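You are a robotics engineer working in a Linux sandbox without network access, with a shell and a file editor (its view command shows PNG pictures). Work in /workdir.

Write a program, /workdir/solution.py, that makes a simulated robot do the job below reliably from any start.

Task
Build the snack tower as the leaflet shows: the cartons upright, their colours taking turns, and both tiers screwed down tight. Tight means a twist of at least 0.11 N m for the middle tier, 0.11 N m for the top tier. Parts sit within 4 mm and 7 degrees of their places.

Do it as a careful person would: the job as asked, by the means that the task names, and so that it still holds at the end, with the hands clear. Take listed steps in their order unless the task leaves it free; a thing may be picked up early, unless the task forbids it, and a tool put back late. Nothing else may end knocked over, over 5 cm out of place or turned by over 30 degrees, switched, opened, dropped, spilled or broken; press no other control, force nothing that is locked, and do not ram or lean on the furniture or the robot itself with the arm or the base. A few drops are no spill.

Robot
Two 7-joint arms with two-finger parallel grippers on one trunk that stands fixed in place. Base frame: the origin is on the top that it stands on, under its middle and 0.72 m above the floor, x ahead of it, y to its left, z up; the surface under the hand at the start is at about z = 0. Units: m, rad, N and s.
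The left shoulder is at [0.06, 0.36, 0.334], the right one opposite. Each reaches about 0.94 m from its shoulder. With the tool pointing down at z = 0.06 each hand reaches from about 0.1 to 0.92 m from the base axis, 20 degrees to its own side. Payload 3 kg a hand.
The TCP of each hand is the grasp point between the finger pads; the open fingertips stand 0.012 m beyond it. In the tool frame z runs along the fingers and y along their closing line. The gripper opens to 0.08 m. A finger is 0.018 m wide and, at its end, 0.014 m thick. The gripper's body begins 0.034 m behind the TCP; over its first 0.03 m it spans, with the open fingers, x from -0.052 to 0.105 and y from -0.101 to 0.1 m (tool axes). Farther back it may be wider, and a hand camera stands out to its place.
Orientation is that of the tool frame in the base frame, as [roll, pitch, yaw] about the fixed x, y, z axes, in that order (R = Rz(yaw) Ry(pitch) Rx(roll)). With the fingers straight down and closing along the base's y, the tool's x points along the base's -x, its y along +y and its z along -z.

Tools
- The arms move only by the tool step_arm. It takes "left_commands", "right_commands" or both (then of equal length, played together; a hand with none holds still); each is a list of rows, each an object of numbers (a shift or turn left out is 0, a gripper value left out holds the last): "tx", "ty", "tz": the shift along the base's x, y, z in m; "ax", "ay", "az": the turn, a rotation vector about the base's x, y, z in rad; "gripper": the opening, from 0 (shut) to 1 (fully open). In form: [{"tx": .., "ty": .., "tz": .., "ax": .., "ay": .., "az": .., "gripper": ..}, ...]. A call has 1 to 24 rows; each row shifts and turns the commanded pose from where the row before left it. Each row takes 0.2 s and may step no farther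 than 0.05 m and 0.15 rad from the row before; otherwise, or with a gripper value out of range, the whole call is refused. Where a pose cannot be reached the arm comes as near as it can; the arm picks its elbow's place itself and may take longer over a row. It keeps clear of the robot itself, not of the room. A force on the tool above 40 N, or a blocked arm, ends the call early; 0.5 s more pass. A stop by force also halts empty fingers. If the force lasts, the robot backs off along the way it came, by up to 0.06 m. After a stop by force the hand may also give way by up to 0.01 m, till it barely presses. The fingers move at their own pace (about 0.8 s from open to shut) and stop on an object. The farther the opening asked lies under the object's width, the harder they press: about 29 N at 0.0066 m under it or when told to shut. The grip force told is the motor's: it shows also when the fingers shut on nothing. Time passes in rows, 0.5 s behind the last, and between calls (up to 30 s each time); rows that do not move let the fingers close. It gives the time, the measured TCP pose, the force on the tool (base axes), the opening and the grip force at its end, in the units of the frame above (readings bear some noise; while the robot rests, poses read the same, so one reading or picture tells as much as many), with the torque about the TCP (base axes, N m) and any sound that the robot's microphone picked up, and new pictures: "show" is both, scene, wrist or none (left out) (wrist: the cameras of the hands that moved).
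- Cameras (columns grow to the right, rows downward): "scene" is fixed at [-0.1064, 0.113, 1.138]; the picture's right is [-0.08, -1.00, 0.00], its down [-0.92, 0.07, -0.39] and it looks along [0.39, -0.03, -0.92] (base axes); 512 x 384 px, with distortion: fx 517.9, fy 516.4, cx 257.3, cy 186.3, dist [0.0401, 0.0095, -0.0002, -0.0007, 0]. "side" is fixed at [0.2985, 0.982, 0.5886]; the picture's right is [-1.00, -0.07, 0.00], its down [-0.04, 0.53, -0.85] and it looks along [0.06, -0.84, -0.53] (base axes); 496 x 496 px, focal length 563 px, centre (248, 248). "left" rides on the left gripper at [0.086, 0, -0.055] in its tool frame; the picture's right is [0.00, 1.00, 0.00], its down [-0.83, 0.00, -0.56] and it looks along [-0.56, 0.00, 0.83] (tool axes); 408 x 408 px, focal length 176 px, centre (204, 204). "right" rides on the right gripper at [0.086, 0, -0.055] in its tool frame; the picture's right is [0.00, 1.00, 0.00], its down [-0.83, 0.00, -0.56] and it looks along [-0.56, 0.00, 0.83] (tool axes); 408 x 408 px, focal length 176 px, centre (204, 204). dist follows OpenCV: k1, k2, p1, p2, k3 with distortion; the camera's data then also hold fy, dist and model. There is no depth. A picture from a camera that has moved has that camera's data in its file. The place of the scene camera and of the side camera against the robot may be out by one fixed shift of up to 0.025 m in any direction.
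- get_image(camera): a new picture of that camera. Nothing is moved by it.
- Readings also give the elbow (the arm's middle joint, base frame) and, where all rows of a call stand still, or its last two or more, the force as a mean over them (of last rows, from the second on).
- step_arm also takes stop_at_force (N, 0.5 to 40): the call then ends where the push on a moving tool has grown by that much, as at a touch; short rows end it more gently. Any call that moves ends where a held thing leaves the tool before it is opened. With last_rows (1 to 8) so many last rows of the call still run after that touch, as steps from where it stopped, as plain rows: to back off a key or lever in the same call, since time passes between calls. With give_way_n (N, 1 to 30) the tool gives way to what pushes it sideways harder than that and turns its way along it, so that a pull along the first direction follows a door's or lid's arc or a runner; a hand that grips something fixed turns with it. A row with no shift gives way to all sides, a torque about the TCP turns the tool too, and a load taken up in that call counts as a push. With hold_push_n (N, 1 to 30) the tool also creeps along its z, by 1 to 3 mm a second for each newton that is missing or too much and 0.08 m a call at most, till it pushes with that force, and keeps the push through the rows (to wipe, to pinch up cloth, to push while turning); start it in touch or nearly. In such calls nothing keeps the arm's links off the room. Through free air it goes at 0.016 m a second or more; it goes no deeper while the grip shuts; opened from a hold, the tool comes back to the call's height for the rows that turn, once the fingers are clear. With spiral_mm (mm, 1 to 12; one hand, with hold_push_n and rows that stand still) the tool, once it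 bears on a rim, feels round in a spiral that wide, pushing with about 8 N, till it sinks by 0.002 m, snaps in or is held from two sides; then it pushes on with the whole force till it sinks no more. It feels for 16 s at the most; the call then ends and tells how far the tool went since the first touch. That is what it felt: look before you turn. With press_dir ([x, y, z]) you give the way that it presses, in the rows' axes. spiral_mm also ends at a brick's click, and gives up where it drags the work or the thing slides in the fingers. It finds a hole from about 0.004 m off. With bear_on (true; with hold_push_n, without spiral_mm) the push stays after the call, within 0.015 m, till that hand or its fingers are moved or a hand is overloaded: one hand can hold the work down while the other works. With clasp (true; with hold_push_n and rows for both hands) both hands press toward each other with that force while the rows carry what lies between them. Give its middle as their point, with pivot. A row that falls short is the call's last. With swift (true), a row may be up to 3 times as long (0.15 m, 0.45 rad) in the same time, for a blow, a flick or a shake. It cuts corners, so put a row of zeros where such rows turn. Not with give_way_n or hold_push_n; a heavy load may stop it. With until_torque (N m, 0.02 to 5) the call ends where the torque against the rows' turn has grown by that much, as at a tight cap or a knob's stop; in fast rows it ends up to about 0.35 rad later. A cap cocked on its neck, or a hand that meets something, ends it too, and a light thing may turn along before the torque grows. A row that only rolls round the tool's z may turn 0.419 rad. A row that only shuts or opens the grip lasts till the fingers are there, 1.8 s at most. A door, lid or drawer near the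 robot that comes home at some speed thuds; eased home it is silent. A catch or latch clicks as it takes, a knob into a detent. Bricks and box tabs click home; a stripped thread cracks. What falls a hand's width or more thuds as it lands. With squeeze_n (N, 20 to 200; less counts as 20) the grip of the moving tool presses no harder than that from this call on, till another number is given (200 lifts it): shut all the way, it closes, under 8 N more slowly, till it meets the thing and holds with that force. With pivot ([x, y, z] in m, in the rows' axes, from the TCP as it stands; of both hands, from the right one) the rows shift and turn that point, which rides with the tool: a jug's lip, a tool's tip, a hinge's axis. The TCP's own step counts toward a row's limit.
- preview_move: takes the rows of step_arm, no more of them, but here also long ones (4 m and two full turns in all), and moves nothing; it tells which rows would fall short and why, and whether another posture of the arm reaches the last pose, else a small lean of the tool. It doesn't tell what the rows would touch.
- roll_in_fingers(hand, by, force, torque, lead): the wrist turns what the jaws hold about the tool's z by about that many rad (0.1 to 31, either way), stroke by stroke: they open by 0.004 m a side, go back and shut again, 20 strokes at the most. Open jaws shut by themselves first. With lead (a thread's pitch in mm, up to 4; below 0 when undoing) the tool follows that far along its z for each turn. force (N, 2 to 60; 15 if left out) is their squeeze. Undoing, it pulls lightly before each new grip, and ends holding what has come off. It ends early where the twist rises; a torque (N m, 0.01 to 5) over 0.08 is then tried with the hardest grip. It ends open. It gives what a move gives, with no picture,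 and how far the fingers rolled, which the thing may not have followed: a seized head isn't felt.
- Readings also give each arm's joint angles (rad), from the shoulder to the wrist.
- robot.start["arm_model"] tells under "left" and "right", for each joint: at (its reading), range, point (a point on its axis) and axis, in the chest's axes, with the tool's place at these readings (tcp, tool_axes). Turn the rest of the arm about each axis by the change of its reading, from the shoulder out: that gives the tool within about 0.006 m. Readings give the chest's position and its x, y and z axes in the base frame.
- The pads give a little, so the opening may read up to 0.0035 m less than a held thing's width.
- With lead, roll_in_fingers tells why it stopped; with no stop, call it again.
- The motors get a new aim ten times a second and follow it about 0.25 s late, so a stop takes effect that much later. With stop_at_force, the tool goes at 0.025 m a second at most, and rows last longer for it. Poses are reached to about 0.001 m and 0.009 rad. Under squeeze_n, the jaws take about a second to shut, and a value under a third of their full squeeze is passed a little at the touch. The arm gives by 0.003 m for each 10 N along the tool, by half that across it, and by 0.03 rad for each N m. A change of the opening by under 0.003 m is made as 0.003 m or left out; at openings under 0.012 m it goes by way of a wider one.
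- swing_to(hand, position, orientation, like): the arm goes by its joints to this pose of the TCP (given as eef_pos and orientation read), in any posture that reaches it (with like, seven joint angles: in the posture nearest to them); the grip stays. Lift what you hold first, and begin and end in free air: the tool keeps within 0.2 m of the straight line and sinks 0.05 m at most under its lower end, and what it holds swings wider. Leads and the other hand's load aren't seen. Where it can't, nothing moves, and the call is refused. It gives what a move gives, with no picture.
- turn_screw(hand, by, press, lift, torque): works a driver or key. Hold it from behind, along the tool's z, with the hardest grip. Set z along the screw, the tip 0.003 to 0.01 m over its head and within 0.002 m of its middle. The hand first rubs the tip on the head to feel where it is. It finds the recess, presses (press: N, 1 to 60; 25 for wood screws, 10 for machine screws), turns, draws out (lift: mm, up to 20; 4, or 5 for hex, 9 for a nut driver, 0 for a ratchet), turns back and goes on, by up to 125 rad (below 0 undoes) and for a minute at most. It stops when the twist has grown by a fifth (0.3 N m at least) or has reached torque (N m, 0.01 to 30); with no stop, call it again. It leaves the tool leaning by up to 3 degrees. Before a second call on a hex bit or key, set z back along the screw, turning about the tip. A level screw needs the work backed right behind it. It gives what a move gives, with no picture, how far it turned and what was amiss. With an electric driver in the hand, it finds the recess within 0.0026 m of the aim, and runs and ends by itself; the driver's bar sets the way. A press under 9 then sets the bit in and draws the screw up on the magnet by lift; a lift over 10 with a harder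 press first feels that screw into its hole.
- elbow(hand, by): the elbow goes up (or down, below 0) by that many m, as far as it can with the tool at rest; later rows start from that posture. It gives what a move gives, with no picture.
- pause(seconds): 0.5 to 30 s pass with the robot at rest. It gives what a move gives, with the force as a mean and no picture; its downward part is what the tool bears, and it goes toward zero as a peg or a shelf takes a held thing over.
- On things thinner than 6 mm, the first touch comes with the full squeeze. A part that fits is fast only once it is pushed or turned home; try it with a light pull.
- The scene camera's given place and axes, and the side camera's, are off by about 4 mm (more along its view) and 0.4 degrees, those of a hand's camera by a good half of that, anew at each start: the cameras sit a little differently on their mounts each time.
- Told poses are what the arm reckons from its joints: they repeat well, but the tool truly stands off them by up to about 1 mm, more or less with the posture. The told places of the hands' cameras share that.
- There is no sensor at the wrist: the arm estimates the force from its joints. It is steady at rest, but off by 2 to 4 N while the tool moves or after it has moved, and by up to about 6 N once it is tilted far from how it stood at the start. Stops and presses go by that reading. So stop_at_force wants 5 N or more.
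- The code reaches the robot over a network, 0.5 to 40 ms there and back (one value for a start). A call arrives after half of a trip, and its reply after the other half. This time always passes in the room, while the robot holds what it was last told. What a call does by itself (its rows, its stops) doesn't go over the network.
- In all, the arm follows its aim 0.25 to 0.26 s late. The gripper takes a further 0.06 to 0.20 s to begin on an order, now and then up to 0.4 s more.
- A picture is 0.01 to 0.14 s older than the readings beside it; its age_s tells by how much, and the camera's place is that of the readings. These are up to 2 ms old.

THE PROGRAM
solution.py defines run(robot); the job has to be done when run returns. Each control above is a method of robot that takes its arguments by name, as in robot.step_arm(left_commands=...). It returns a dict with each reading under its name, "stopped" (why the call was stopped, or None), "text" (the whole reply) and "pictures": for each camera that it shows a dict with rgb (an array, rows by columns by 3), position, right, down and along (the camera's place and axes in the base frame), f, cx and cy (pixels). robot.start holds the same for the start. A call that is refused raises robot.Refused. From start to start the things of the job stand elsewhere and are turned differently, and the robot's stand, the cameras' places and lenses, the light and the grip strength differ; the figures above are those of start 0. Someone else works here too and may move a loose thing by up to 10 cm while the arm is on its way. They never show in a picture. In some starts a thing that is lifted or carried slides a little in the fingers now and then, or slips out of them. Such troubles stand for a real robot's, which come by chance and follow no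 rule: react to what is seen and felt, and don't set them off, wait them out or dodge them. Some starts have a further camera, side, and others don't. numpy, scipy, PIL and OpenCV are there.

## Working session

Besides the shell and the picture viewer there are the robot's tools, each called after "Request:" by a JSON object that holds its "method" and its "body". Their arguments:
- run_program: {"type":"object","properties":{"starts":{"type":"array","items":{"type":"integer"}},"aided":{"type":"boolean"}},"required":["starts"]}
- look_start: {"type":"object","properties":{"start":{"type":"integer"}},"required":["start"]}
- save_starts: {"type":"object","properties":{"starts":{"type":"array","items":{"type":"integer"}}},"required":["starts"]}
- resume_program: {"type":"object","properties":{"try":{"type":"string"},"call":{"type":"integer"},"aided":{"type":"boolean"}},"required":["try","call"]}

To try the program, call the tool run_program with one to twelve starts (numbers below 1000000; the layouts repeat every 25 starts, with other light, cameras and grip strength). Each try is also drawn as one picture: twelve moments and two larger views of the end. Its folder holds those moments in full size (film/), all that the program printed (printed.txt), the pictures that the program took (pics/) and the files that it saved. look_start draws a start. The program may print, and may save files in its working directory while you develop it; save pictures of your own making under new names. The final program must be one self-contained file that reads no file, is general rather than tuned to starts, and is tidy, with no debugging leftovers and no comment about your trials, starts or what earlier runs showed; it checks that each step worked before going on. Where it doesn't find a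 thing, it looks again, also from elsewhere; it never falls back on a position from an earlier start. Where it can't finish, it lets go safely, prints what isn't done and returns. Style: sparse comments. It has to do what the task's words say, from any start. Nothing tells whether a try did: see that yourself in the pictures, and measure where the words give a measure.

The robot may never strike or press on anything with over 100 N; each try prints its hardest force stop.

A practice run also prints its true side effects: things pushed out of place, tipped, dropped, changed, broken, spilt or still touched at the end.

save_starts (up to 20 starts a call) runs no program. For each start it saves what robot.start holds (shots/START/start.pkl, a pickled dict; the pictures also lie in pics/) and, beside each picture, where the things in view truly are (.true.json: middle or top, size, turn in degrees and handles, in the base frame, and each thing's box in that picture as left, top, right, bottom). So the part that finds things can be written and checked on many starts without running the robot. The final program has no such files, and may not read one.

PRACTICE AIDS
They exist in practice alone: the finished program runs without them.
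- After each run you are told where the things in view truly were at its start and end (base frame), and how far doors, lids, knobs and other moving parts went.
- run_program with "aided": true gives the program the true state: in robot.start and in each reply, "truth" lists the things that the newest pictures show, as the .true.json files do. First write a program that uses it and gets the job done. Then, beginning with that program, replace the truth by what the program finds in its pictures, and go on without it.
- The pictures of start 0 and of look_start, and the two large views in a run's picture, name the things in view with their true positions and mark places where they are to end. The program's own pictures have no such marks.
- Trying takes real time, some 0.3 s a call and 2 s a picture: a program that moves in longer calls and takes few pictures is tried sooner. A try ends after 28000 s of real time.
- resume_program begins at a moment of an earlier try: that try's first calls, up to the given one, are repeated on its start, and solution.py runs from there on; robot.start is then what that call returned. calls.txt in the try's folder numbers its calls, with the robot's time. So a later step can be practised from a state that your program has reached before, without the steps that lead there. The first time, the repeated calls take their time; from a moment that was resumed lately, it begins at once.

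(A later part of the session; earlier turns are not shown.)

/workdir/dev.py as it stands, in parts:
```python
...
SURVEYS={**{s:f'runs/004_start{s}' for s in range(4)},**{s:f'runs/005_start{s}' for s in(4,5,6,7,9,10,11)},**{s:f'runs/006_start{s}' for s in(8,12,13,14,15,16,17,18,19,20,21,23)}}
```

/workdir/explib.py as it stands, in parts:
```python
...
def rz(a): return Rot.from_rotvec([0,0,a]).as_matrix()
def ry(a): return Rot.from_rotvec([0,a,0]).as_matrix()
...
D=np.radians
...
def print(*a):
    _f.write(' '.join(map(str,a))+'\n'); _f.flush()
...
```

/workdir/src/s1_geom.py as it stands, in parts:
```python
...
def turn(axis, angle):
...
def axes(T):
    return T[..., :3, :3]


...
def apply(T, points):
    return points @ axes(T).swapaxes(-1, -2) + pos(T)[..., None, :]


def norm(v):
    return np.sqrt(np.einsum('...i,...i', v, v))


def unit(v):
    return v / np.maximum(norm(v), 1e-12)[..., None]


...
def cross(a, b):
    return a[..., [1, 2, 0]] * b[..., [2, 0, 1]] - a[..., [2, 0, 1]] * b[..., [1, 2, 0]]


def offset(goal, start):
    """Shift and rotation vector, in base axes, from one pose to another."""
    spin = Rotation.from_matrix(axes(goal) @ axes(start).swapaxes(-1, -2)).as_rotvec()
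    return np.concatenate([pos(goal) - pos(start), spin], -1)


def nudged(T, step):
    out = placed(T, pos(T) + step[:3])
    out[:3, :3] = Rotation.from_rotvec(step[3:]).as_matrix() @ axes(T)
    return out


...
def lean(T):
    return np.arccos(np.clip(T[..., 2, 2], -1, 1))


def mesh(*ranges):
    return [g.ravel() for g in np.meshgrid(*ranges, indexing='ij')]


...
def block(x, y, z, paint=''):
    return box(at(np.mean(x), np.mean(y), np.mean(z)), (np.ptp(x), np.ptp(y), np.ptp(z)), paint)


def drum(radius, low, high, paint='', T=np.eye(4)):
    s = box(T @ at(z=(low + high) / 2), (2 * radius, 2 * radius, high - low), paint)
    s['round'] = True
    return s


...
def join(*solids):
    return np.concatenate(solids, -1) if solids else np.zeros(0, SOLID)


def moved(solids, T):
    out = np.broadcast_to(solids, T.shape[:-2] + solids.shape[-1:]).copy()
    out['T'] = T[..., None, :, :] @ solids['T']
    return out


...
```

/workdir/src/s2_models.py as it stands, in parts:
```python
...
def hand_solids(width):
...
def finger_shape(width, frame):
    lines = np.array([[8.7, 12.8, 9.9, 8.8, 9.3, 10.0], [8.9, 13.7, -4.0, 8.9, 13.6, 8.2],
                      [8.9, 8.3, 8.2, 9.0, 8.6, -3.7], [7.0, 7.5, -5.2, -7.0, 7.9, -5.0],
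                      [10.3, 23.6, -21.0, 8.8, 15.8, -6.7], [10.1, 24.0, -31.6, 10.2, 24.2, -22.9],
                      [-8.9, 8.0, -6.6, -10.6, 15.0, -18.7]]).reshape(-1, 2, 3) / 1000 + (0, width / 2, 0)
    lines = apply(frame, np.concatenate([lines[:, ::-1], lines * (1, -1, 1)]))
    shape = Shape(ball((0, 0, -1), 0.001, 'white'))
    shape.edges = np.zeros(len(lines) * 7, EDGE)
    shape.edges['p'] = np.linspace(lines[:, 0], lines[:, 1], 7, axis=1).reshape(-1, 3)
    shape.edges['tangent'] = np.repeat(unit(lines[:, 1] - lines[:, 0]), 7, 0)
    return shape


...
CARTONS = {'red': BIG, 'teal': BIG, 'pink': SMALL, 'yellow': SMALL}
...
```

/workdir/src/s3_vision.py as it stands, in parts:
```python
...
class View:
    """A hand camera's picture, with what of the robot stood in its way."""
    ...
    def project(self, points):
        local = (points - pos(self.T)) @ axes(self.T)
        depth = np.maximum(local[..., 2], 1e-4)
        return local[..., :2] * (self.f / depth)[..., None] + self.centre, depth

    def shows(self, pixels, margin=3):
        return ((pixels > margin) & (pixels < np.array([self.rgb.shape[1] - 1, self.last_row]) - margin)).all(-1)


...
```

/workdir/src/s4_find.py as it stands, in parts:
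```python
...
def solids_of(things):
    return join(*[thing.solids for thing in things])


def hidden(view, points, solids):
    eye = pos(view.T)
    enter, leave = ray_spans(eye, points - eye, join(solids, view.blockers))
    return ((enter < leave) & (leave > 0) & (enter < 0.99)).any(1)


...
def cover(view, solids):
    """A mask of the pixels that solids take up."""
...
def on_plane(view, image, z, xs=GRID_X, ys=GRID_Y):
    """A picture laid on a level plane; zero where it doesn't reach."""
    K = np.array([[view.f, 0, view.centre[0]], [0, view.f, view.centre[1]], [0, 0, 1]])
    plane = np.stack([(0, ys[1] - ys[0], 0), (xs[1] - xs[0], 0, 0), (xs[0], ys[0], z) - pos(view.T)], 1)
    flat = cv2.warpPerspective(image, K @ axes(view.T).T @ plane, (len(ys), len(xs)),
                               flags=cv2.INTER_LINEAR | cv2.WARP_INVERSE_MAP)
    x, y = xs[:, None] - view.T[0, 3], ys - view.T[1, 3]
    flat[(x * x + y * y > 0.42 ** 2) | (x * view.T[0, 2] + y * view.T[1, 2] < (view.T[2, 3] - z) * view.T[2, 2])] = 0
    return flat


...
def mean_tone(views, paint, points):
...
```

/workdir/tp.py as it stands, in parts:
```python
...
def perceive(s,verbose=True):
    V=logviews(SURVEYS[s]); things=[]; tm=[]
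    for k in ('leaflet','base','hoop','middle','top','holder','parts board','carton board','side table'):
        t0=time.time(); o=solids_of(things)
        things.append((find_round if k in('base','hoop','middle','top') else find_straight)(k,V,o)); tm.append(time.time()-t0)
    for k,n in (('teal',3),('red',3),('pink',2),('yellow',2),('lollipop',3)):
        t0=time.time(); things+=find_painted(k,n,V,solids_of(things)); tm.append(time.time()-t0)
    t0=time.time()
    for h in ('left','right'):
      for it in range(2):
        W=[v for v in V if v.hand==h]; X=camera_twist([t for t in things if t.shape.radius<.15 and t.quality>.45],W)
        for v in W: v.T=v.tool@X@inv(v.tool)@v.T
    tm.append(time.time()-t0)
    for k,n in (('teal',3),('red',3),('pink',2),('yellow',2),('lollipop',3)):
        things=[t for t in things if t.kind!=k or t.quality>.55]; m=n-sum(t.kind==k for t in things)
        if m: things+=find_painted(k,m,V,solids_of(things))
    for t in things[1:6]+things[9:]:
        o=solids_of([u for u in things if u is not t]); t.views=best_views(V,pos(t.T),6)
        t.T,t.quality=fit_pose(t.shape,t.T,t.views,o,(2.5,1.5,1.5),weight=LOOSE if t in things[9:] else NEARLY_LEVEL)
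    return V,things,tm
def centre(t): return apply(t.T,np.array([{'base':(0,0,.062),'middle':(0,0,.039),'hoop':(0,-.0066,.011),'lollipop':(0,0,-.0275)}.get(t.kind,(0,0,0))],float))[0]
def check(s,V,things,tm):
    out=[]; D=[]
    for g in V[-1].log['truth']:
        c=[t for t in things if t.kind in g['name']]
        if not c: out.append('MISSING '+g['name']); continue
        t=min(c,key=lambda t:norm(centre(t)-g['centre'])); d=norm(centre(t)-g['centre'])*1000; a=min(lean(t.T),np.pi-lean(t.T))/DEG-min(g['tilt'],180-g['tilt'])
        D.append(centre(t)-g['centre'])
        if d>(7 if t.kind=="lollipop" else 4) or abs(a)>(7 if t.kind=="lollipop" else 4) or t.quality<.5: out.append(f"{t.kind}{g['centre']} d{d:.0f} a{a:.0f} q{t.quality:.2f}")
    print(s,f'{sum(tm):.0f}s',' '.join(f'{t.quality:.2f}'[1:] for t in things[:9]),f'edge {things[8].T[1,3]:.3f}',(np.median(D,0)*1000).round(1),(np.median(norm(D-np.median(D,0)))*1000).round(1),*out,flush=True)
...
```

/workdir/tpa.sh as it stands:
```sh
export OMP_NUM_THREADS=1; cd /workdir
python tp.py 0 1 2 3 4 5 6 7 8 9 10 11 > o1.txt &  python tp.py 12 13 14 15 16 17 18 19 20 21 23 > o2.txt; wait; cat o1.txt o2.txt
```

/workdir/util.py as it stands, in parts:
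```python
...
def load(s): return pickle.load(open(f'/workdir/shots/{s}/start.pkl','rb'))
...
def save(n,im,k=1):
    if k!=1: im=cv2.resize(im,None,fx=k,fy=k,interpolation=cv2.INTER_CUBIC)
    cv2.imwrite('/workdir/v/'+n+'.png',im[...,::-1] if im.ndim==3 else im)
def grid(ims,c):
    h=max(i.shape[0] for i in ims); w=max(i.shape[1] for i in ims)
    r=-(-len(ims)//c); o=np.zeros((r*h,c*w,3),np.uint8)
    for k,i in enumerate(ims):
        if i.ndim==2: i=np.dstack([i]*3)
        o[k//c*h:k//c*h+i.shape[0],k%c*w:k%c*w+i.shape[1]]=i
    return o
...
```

```bash
cd /workdir && export OMP_NUM_THREADS=1 && python - <<'E'
import numpy as np
s=open('/workdir/src/s2_models.py').read()
a=s.index('np.array([[8.7'); b=s.index('.reshape(-1, 2, 3) / 1000')
L=eval(s[a:b]).reshape(-1,3)+(0,40,0)+(1.05,0,-.92); c=np.array([85.6,0,-54.6]); L=((L-c)*1.0137+c-(0,40,0)).round(1).reshape(-1,6).tolist()
t='np.array(['+',\n                      '.join(', '.join(map(str,L[i:i+2])) for i in range(0,7,2))+'])'
print(t); open('/workdir/src/s2_models.py','w').write(s[:a]+t+s[b:])
s=open('/workdir/src/s4_find.py').read()
s+='''

def print_evidence(carton, views, others):
    """Positive where the pale disc of the print lies toward the carton's -z, as on an upright one."""
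    size, total = CARTONS[carton.kind], 0.0
    for view in views:
        toward = (pos(view.T) - pos(carton.T)) @ axes(carton.T)
        spots = np.stack(mesh([-0.2, 0, 0.2], [np.sign(toward[1]) / 2], [0.11, 0.16, 0.21, 0.26]), 1) * size
        spots = apply(carton.T, np.vstack([spots, spots * (1, 1, -1)]))
        shown = (view.shows(view.project(spots)[0]) & ~hidden(view, spots, others)).reshape(2, -1).all(0)
        upper, lower = mean_tone([view], carton.kind, spots).reshape(2, -1)
        total += (np.clip(upper - lower, -1, 1) * shown).mean() * max(abs(unit(toward)[1]) - 0.12, 0) * 0.25 / norm(toward)
    return total
'''
open('/workdir/src/s4_find.py','w').write(s)
s=open('/workdir/tp.py').read()
s=s.replace("    return V,things,tm","""    for t in things:
        if t.kind in CARTONS:
            t.ev=print_evidence(t,t.views,solids_of([u for u in things if u is not t]))
            if t.ev<0: t.T=t.T@ry(np.pi)
    return V,things,tm""")
s=s.replace("a=min(lean(t.T),np.pi-lean(t.T))/DEG-min(g['tilt'],180-g['tilt'])","a=lean(t.T)/DEG-g['tilt']").replace("        D.append","        if abs(getattr(t,'ev',1))<.1: out.append(f'ev{t.ev:.2f}/{g[\"tilt\"]}')\n        D.append")
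open('/workdir/tp.py','w').write(s)
E
rm runs/*/skew.pkl; sh tpa.sh | cut -d' ' -f1,14-
```

```text
np.array([[8.7, 13.5, 9.9, 8.8, 10.0, 10.0], [8.9, 14.4, -4.2, 8.9, 14.3, 8.1],
                      [8.9, 9.0, 8.1, 9.0, 9.3, -3.9], [7.0, 8.2, -5.5, -7.2, 8.6, -5.3],
                      [10.3, 24.5, -21.5, 8.8, 16.6, -7.0], [10.1, 24.9, -32.2, 10.2, 25.1, -23.4],
                      [-9.1, 8.7, -6.9, -10.9, 15.8, -19.1]])
0 [-1.9  0.7 -0.1] 0.5
1 [-1.   0.6 -0.9] 1.3
2 [ 1.   0.2 -0.2] 0.8
3 [ 1.   0.5 -0.5] 0.6
4 [ 0.4 -0.8 -0.2] 0.6
5 [-0.2  1.  -0.5] 0.3
6 [-0.3 -0.9 -0.4] 1.0 hoop[0.489, -0.56, 0.017] d14 a-0 q0.79 lollipop[0.346, -0.623, 0.007] d142 a6 q0.73
7 [-0.   0.3 -0.3] 0.9 yellow[0.449, 0.3, 0.036] d1 a4 q0.65 lollipop[0.324, -0.53, 0.046] d37 a85 q0.58
8 [ 1.  -0.8  0.4] 0.8 teal[0.334, 0.289, 0.052] d8 a12 q0.54 lollipop[0.327, -0.479, 0.01] d5 a12 q0.76
9 [-1.1  0.9 -0.1] 0.7 hoop[0.519, -0.438, 0.019] d5 a0 q0.78
10 [-0.7 -0.3 -0.1] 0.6
11 [ 0.5 -0.7  0.5] 1.0
[0.2 1.4 0.3]
12 [ 1.6  0.3 -0.4] 1.3
13 [0.9 0.6 0.3] 0.5
14 [1.1 0.  0.1] 0.6
15 [ 1.1  1.  -0.4] 0.9
16 [-0.8  0.6 -0.4] 0.7 lollipop[0.242, -0.49, 0.007] d8 a-16 q0.87
17 [ 0.7 -0.8  0.1] 0.6
18 [-0.4 -0.1 -0.4] 0.9 hoop[0.42, -0.582, 0.018] d9 a-1 q0.73
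19 [ 0.5 -0.9 -0. ] 0.5
20 [-1.4  0.1 -0.1] 0.5
21 [ 0.6 -0.3 -0.4] 0.6
23 [ 0.5 -0.4 -0.2] 0.6
[0.2 1.4 0.3]
```

```bash
cd /workdir && export OMP_NUM_THREADS=1 && cat > src/s5_arm.py <<'E'


# ---------------------------------------------------------------- arm kinematics

HANDS = ('left', 'right')
OTHER = {'left': 'right', 'right': 'left'}
SHOULDER = {'left': at(0.06, 0.36, 0.334), 'right': at(0.06, -0.36, 0.334)}
SENSE = {'left': np.array([-1, 1, -1, 1, -1, 1, -1]), 'right': np.ones(7)}
LOWEST = np.array([-2.862, -1.728, -2.862, 0.105, -2.862, -0.576, -3.648])
HIGHEST = np.array([2.862, 1.728, 2.862, 3.037, 2.862, 3.124, 2.077])
UPPER_ARM, FOREARM, WRIST, FLANGE = at(0.0825, 0, 0.316), at(-0.0825, 0, 0.384), at(-0.088), at(z=0.207)
LINK_BALLS = np.array([
    (0, 0, -0.01, -0.11, 0.06), (0, 0, -0.045, -0.055, 0.06), (0, 0, -0.075, 0, 0.06), (0, 0, -0.02, 0, 0.06),
    (1, 0, 0.03, 0, 0.06), (1, 0, 0.075, 0, 0.06), (1, 0, 0.045, 0.055, 0.06), (1, 0, 0.01, 0.115, 0.06),
    (1, 0, 0, 0.17, 0.06), (2, 0, 0, 0.22, 0.058), (2, 0.02, 0.01, 0.27, 0.058), (2, 0.0825, 0.058, 0.316, 0.058),
    (3, 0, 0, 0, 0.06), (3, 0, -0.058, 0, 0.06), (3, -0.0625, -0.01, 0.049, 0.06), (3, -0.0825, 0, 0.094, 0.06),
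    (4, 0, 0, -0.22, 0.06), (4, 0, 0.04, -0.17, 0.055), (4, 0, 0.08, -0.12, 0.04), (4, 0, 0.09, -0.065, 0.04),
    (4, 0, 0.075, 0, 0.058), (5, 0, 0.01, 0, 0.06), (5, -0.044, 0, 0, 0.058), (5, -0.088, 0, -0.035, 0.056),
    (5, -0.088, 0, 0.02, 0.052)])
FIRST_FOREARM_BALL = 16
TRUNK = join(drum(0.05, 0, 1.0), *[moved(join(block((-0.154, 0.03), (-0.095, 0.095), (0, 0.03)), drum(0.075, 0, 0.1),
                                              drum(0.061, 0, 0.22)), T @ at(z=-0.334)) for T in SHOULDER.values()])


def link_frames(hand, q):
    """The frames of the seven links and of the tool, for rows of joint angles."""
    T, frames = SHOULDER[hand], []
    for k, angle in enumerate((q * SENSE[hand]).T):
        T = T @ {3: UPPER_ARM, 4: FOREARM, 6: WRIST}.get(k, np.eye(4)) @ turn(2 - k % 2, angle)
        frames.append(T)
    return np.stack(frames + [T @ FLANGE], -3)


def tool_at(hand, q):
    return link_frames(hand, q)[..., 7, :, :]


def arm_solids(hand, q, carried=join()):
    frames = link_frames(hand, q)
    balls = np.zeros((len(q), len(LINK_BALLS)), SOLID)
    balls['T'] = frames[:, LINK_BALLS[:, 0].astype(int)] @ at(*LINK_BALLS[:, 1:4].T)
    balls['grow'] = LINK_BALLS[:, 4]
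    return join(balls, moved(carried, frames[:, 7]))


def joint_margin(q):
    return np.minimum(q - LOWEST, HIGHEST - q).min(-1)


def awkwardness(q):
    crowded = np.maximum(0.45 - np.minimum(q - LOWEST, HIGHEST - q), 0)
    return (5 * dot(crowded, crowded) + 0.5 * q[..., 2] ** 2 + 0.1 * q[..., 0] ** 2 + 0.12 * q[..., 4] ** 2
            + 3 * np.maximum(1.1 - q[..., 3], 0) ** 2)


def postures(hand, T):
    """Joint angles that put the tool at a pose, the least awkward first."""
    q7 = np.arange(LOWEST[6] + 0.12, HIGHEST[6] - 0.12, 0.06) * SENSE[hand][6]
    wrist = inv(SHOULDER[hand]) @ T @ inv(FLANGE) @ rz(-q7) @ inv(WRIST)
    upper, fore = pos(UPPER_ARM), pos(FOREARM)
    with np.errstate(invalid='ignore'):
        bend = np.arccos((norm(pos(wrist)) ** 2 - upper @ upper - fore @ fore) / (2 * norm(upper) * norm(fore)))
        q4 = bend + np.arccos(unit(upper) @ unit(fore))
        u, v = -(upper @ axes(ry(q4))) - fore, pos(inv(wrist))
        q6 = np.arctan2(-v[:, 0], v[:, 2]) + np.arccos(u[:, 2] / np.hypot(v[:, 0], v[:, 2])) * [[1], [-1]]
        q5 = np.arctan2(0, u[:, 0]) - np.arctan2(v[:, 1], np.cos(q6) * v[:, 0] + np.sin(q6) * v[:, 2])
        R = wrist @ ry(-q6) @ rz(-q5) @ ry(-q4)
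        side = np.array([1, -1])[:, None, None]
        q = np.stack(np.broadcast_arrays(np.arctan2(side * R[..., 1, 2], side * R[..., 0, 2]), side * lean(R),
                                         np.arctan2(side * R[..., 2, 1], -side * R[..., 2, 0]), q4,
                                         (q5 + np.pi) % (2 * np.pi) - np.pi, (q6 + 2) % (2 * np.pi) - 2, q7), -1)
        q = q.reshape(-1, 7) * SENSE[hand]
        q = q[(joint_margin(q) > 0.12) & (q[:, 3] > 0.65) & (np.abs(q[:, 2]) < 1.6)]
    return q[np.argsort(awkwardness(q))]


def follow(hand, q, goal, step=0.025):
    """The postures along a straight move of the tool by the least joint motion, or None."""
    T = tool_at(hand, q)
    way = offset(goal, T)
    count = int(max(norm(way[:3]) / step, norm(way[3:]) / 0.2)) + 1
    path = [q]
    for k in range(count):
        aim = nudged(T, way * (k + 1) / count)
        for _ in range(2 if k < count - 1 else 3):
            frames = link_frames(hand, q)
            spin = frames[np.arange(7), :3, 2 - np.arange(7) % 2] * SENSE[hand][:, None]
            J = np.hstack([cross(spin, pos(frames[7]) - pos(frames[:7])), spin])
            error = offset(aim, frames[7])
            q = q + J @ np.linalg.solve(J.T @ J + 1e-6 * np.eye(6), error)
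        if norm(error) > 0.01 or joint_margin(q) < min(0.1, joint_margin(path[0]) - 0.01) or q[3] < 0.6:
            return None
        path.append(q)
    return np.array(path)
E
cat > t2.py <<'E'
from dev import *
import util
st=util.load(0)
for h in HANDS: print(h,[j['range'] for j in st['arm_model'][h]['joints']] if 'joints' in st['arm_model'][h] else st['arm_model'][h].keys())
E=[]
for s in SURVEYS:
    for l in pickle.load(open(SURVEYS[s]+'/log.pkl','rb')):
        h=l['cam']
        if h in HANDS:
            q=np.array(l['state'][h+'_joint angles']); E.append(offset(tool_at(h,q),View(l['pic'],join()).tool))
print(np.mean(E,0)*1000,np.std(E,0)*1000)
t0=time.time(); T=tool_at('left',q); Q=postures('left',T); print(time.time()-t0,len(Q),np.abs(tool_at('left',Q)-T).max(),Q[0],q)
t0=time.time(); p=follow('left',Q[0],at(z=.1)@T); print(time.time()-t0,p[-1])
for q in ([0.349,-0.496,-0.278,2.775,-0.452,0.723,-2.129],[0.876,-0.396,-0.394,2.693,0.569,0.623,-1.513],[-1.0,0.85,1.2,2.375,-1.066,0.8,-0.958]):
    a=arm_solids('right',np.array([q]))[0]; p=pos(a['T']); k=np.argmin(p[:,1]-a['grow']); print(k,p[k],(p[:,1]-a['grow']).min(),(p[:,2]+a['grow']).max(),(p[:,0]-a['grow']).min())
# does min-norm tracking predict step_arm?
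for s in (4,12):
  for h in HANDS:
    L=[l['state'] for l in pickle.load(open(SURVEYS[s]+'/log.pkl','rb')) if l['cam']==h]
    Q=[np.array(l[h+'_joint angles']) for l in L]
    print([np.abs(p[-1]-b).max().round(2) if (p:=follow(h,a,tool_at(h,b))) is not None else None for a,b in zip(Q,Q[1:])])
ims=[]
for s in (0,3,6):
  st=util.load(s)
  for c in('scene','side'):
    if c not in st['pictures']: continue
    v=View(st['pictures'][c],join()); m=cover(v,join(TRUNK[1:],*[arm_solids(h,np.array([st[h+'_joint angles']]),hand_solids(.08))[0] for h in HANDS]))
    im=v.rgb.clip(0,255).astype(np.uint8); im[cv2.morphologyEx(np.uint8(m),cv2.MORPH_GRADIENT,np.ones((2,2)))>0]=(255,0,0); ims.append(im)
save('a',grid(ims,3))
E
python t2.py
```

```text
left dict_keys(['at', 'range', 'point', 'axis', 'slides', 'tcp', 'tool_axes'])
right dict_keys(['at', 'range', 'point', 'axis', 'slides', 'tcp', 'tool_axes'])
[-0.1049 -0.0892  0.0312 -0.1124  0.2881  0.2824] [0.7468 0.6577 0.4685 0.9611 1.2597 1.3878]
0.0009088516235351562 19 1.0091753821495075e-15 [ 0.4031 -0.1697  0.1029  2.4513  0.4226  0.8564  1.452 ] [-0.407 -0.264  0.89   2.431  0.637  0.946  1.297]
0.0026285648345947266 [ 0.387  -0.2896  0.0917  2.3063  0.3644  1.1118  1.5404]
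13 [-0.0021 -0.466   0.6421] -0.5260409504410626 0.7225796822776576 -0.10199815629486741
13 [ 0.0793 -0.47    0.6463] -0.5299887987368596 0.7253500581627232 -0.05761380864117288
13 [ 0.2652 -0.5762  0.4795] -0.6362026382243111 0.6187084276735637 -0.06311032386059223
[np.float64(0.02), np.float64(0.01), np.float64(0.0), np.float64(0.01), np.float64(0.0)]
[np.float64(0.02), np.float64(0.04), np.float64(0.0), np.float64(0.0), np.float64(0.0)]
[np.float64(0.01), np.float64(0.01), np.float64(0.01), np.float64(0.0), np.float64(0.0)]
[np.float64(0.01), np.float64(0.0), np.float64(0.0), np.float64(0.01), np.float64(0.0)]
```

View /workdir/v/a.png

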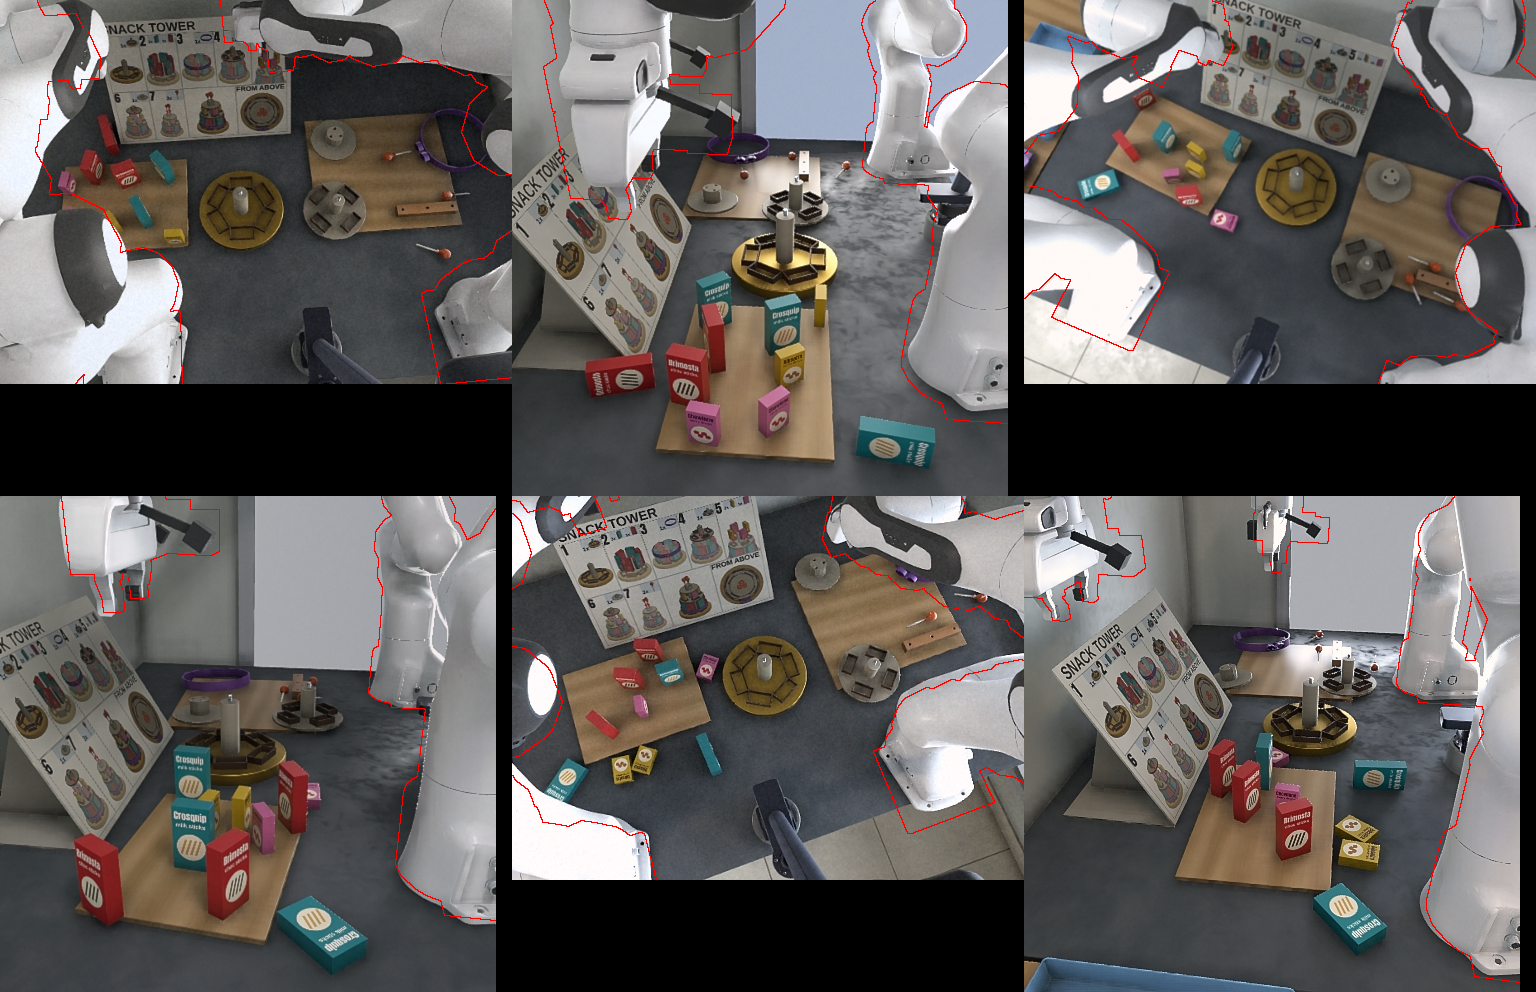

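```bash
cd /workdir
python -c "
import util
st=util.load(0)
for h in ('left','right'): print(st['arm_model'][h]['range'])
"; cut -c1-330 runs/005_start58/out.txt | sed -n '8,32p'; grep -n "58" -A22 runs/005_start58/solution.py | tail -5 | cut -c1-200
```

```text
[[-2.86234, 2.86234], [-1.72788, 1.72788], [-2.86234, 2.86234], [0.10472, 3.03687], [-2.86234, 2.86234], [-0.57596, 3.12414], [-3.64774, 2.07694]]
[[-2.86234, 2.86234], [-1.72788, 1.72788], [-2.86234, 2.86234], [0.10472, 3.03687], [-2.86234, 2.86234], [-0.57596, 3.12414], [-3.64774, 2.07694]]
go left 12 [0.353 0.216 0.2  ] err [-0.1 -0.1 -0.5] [ 0.0004 -0.004  -0.0048] q [-0.002, -0.431, 0.175, 2.955, 1.206, 0.929, -2.342] t 9.3 1786.6 None
go right 1 [ 0.353 -0.004  0.186] err [-0.4  0.3 -0.5] [-0.0066  0.0043  0.002 ] q [0.429, -0.014, 0.454, 2.512, 0.009, 0.649, 0.351] t 10.0 1788.8 None
     [([0.353, -0.004, 0.062], 4.0, 0), ([0.353, -0.004, 0.17], -88.0, 0)]
    {'stopped': "stopped in row 10 (right hand): the force on the tool changed by as much as was asked; the commanded pose now lies on the row's line, as far along as the tool got", 'time_s': 12.4, 'eef_pos': [0.3528, -0.0039, 0.1698], 'orientation': [-3.138, -0.007, -2.616], 'ft_force': [-0.6, 0.9, -2.4], 'torque': [0.01, -0.03
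     [([0.353, -0.004, 0.062], 4.0, 0), ([0.353, -0.004, 0.155], -88.0, 0)]
    {'stopped': None, 'time_s': 13.6, 'eef_pos': [0.3528, -0.0039, 0.1698], 'orientation': [-3.138, -0.007, -2.616], 'ft_force': [-1.6, -0.2, 2.0], 'mean force': [-2.22, -1.03, 3.69], 'torque': [-0.02, -0.05, 0.08], 'width': 0.0298, 'gripper_force': 21.3, 'joint angles': [0.429, 0.026, 0.452, 2.519, -0.021, 0.607, 0.372]}
     [([0.353, -0.004, 0.062], 4.0, 0), ([0.353, -0.004, 0.155], -88.0, 0)]
    {'stopped': None, 'time_s': 14.8, 'eef_pos': [0.3528, -0.004, 0.1696], 'orientation': [-3.138, -0.005, 2.868], 'ft_force': [0.1, -0.5, 4.1], 'torque': [-0.24, 0.0, 0.17], 'width': 0.0298, 'gripper_force': 22.2, 'joint angles': [0.445, 0.024, 0.435, 2.52, -0.012, 0.604, 1.164]}
     [([0.353, -0.004, 0.062], 4.0, 0), ([0.353, -0.004, 0.155], -133.0, 0)]
    {'stopped': None, 'time_s': 16.2, 'eef_pos': [0.3527, -0.0041, 0.1695], 'orientation': [-3.138, -0.005, 2.066], 'ft_force': [0.3, 0.4, -0.2], 'torque': [-0.07, 0.08, 0.18], 'width': 0.0298, 'gripper_force': 21.9, 'joint angles': [0.459, 0.023, 0.421, 2.524, -0.007, 0.597, 1.96]}
     [([0.353, -0.004, 0.062], 4.0, 0), ([0.353, -0.004, 0.155], -179.0, 0)]
    {'stopped': None, 'time_s': 41.5, 'eef_pos': [0.3529, -0.0045, 0.1687], 'orientation': [-3.14, 0.005, -1.078], 'ft_force': [0.7, 1.9, 1.2], 'mean force': [0.77, 1.87, 1.19], 'torque': [-0.29, 0.14, 0.07], 'width': 0.0458, 'gripper_force': 0.0, 'joint angles': [0.408, 0.024, 0.469, 2.529, -0.01, 0.588, -1.176], 'fingers rolle
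     [([0.353, -0.004, 0.062], 4.0, 0), ([0.353, -0.004, 0.154], 1.0, 0)]
    {'stopped': None, 'time_s': 58.7, 'eef_pos': [0.3525, -0.0043, 0.1676], 'orientation': [-3.14, 0.007, -1.078], 'ft_force': [-0.4, 0.9, 0.4], 'mean force': [-0.48, 0.82, 0.49], 'torque': [-0.06, 0.05, -0.07], 'width': 0.0458, 'gripper_force': 0.1, 'joint angles': [0.408, 0.026, 0.471, 2.529, -0.014, 0.583, -1.173], 'fingers r
     [([0.353, -0.004, 0.062], 4.0, 0), ([0.353, -0.004, 0.153], -179.0, 0)]
    {'stopped': None, 'time_s': 75.9, 'eef_pos': [0.3525, -0.0042, 0.1673], 'orientation': [-3.136, 0.01, -1.082], 'ft_force': [-0.1, 1.8, 1.5], 'mean force': [0.1, 1.75, 1.5], 'torque': [-0.16, 0.1, 0.05], 'width': 0.0458, 'gripper_force': 0.1, 'joint angles': [0.407, 0.026, 0.473, 2.532, -0.009, 0.578, -1.173], 'fingers rolled
     [([0.353, -0.004, 0.062], 4.0, 0), ([0.353, -0.004, 0.153], 0.0, 0)]
    {'stopped': None, 'time_s': 92.8, 'eef_pos': [0.3528, -0.0041, 0.1663], 'orientation': [-3.127, 0.017, -1.084], 'ft_force': [-1.5, -0.2, -0.8], 'mean force': [-1.46, -0.29, -0.69], 'torque': [-0.06, -0.1, 0.07], 'width': 0.0458, 'gripper_force': 0.0, 'joint angles': [0.408, 0.026, 0.469, 2.539, -0.002, 0.559, -1.178], 'finge
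     [([0.353, -0.004, 0.062], 4.0, 0), ([0.353, -0.004, 0.152], -180.0, 0)]
    {'stopped': None, 'time_s': 110.3, 'eef_pos': [0.3526, -0.0042, 0.1652], 'orientation': [-3.123, 0.022, -1.089], 'ft_force': [0.6, 0.7, 0.6], 'mean force': [0.67, 0.6, 0.57], 'torque': [-0.19, 0.11, 0.08], 'width': 0.0459, 'gripper_force': 0.0, 'joint angles': [0.408, 0.026, 0.469, 2.546, 0.003, 0.546, -1.178], 'fingers roll
     [([0.353, -0.004, 0.062], 4.0, 0), ([0.353, -0.004, 0.151], 0.0, 0)]
    {'stopped': 'it turns too hard, or the strokes slip, at about 0.58 N m', 'time_s': 133.4, 'eef_pos': [0.3534, -0.0039, 0.1642], 'orientation': [-3.119, 0.007, -0.897], 'ft_force': [-0.1, 1.6, 0.7], 'mean force': [-0.01, 1.4, 0.77], 'torque': [-0.35, 0.06, 0.02], 'width': 0.0468, 'gripper_force': 0.0, 'joint angles': [0.407, 
     [([0.354, -0.005, 0.062], 0.0, 0), ([0.354, -0.005, 0.151], -88.0, 0)]
    {'stopped': 'it turns too hard, or the strokes slip, at about 0.48 N m', 'time_s': 152.1, 'eef_pos': [0.3532, -0.0036, 0.1639], 'orientation': [-3.138, 0.003, -1.012], 'ft_force': [0.6, -0.1, 0.5], 'mean force': [0.74, -0.12, 0.41], 'torque': [-0.06, 0.19, 0.01], 'width': 0.0458, 'gripper_force': 0.0, 'joint angles': [0.41, 
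     [([0.355, -0.006, 0.062], -1.0, 0), ([0.355, -0.006, 0.151], -89.0, 0)]
171:        {22:e1,33:e2,58:e3,83:e3,25:e4,108:e5}.get(START,survey)(x)
172-    finally: x.save()
```

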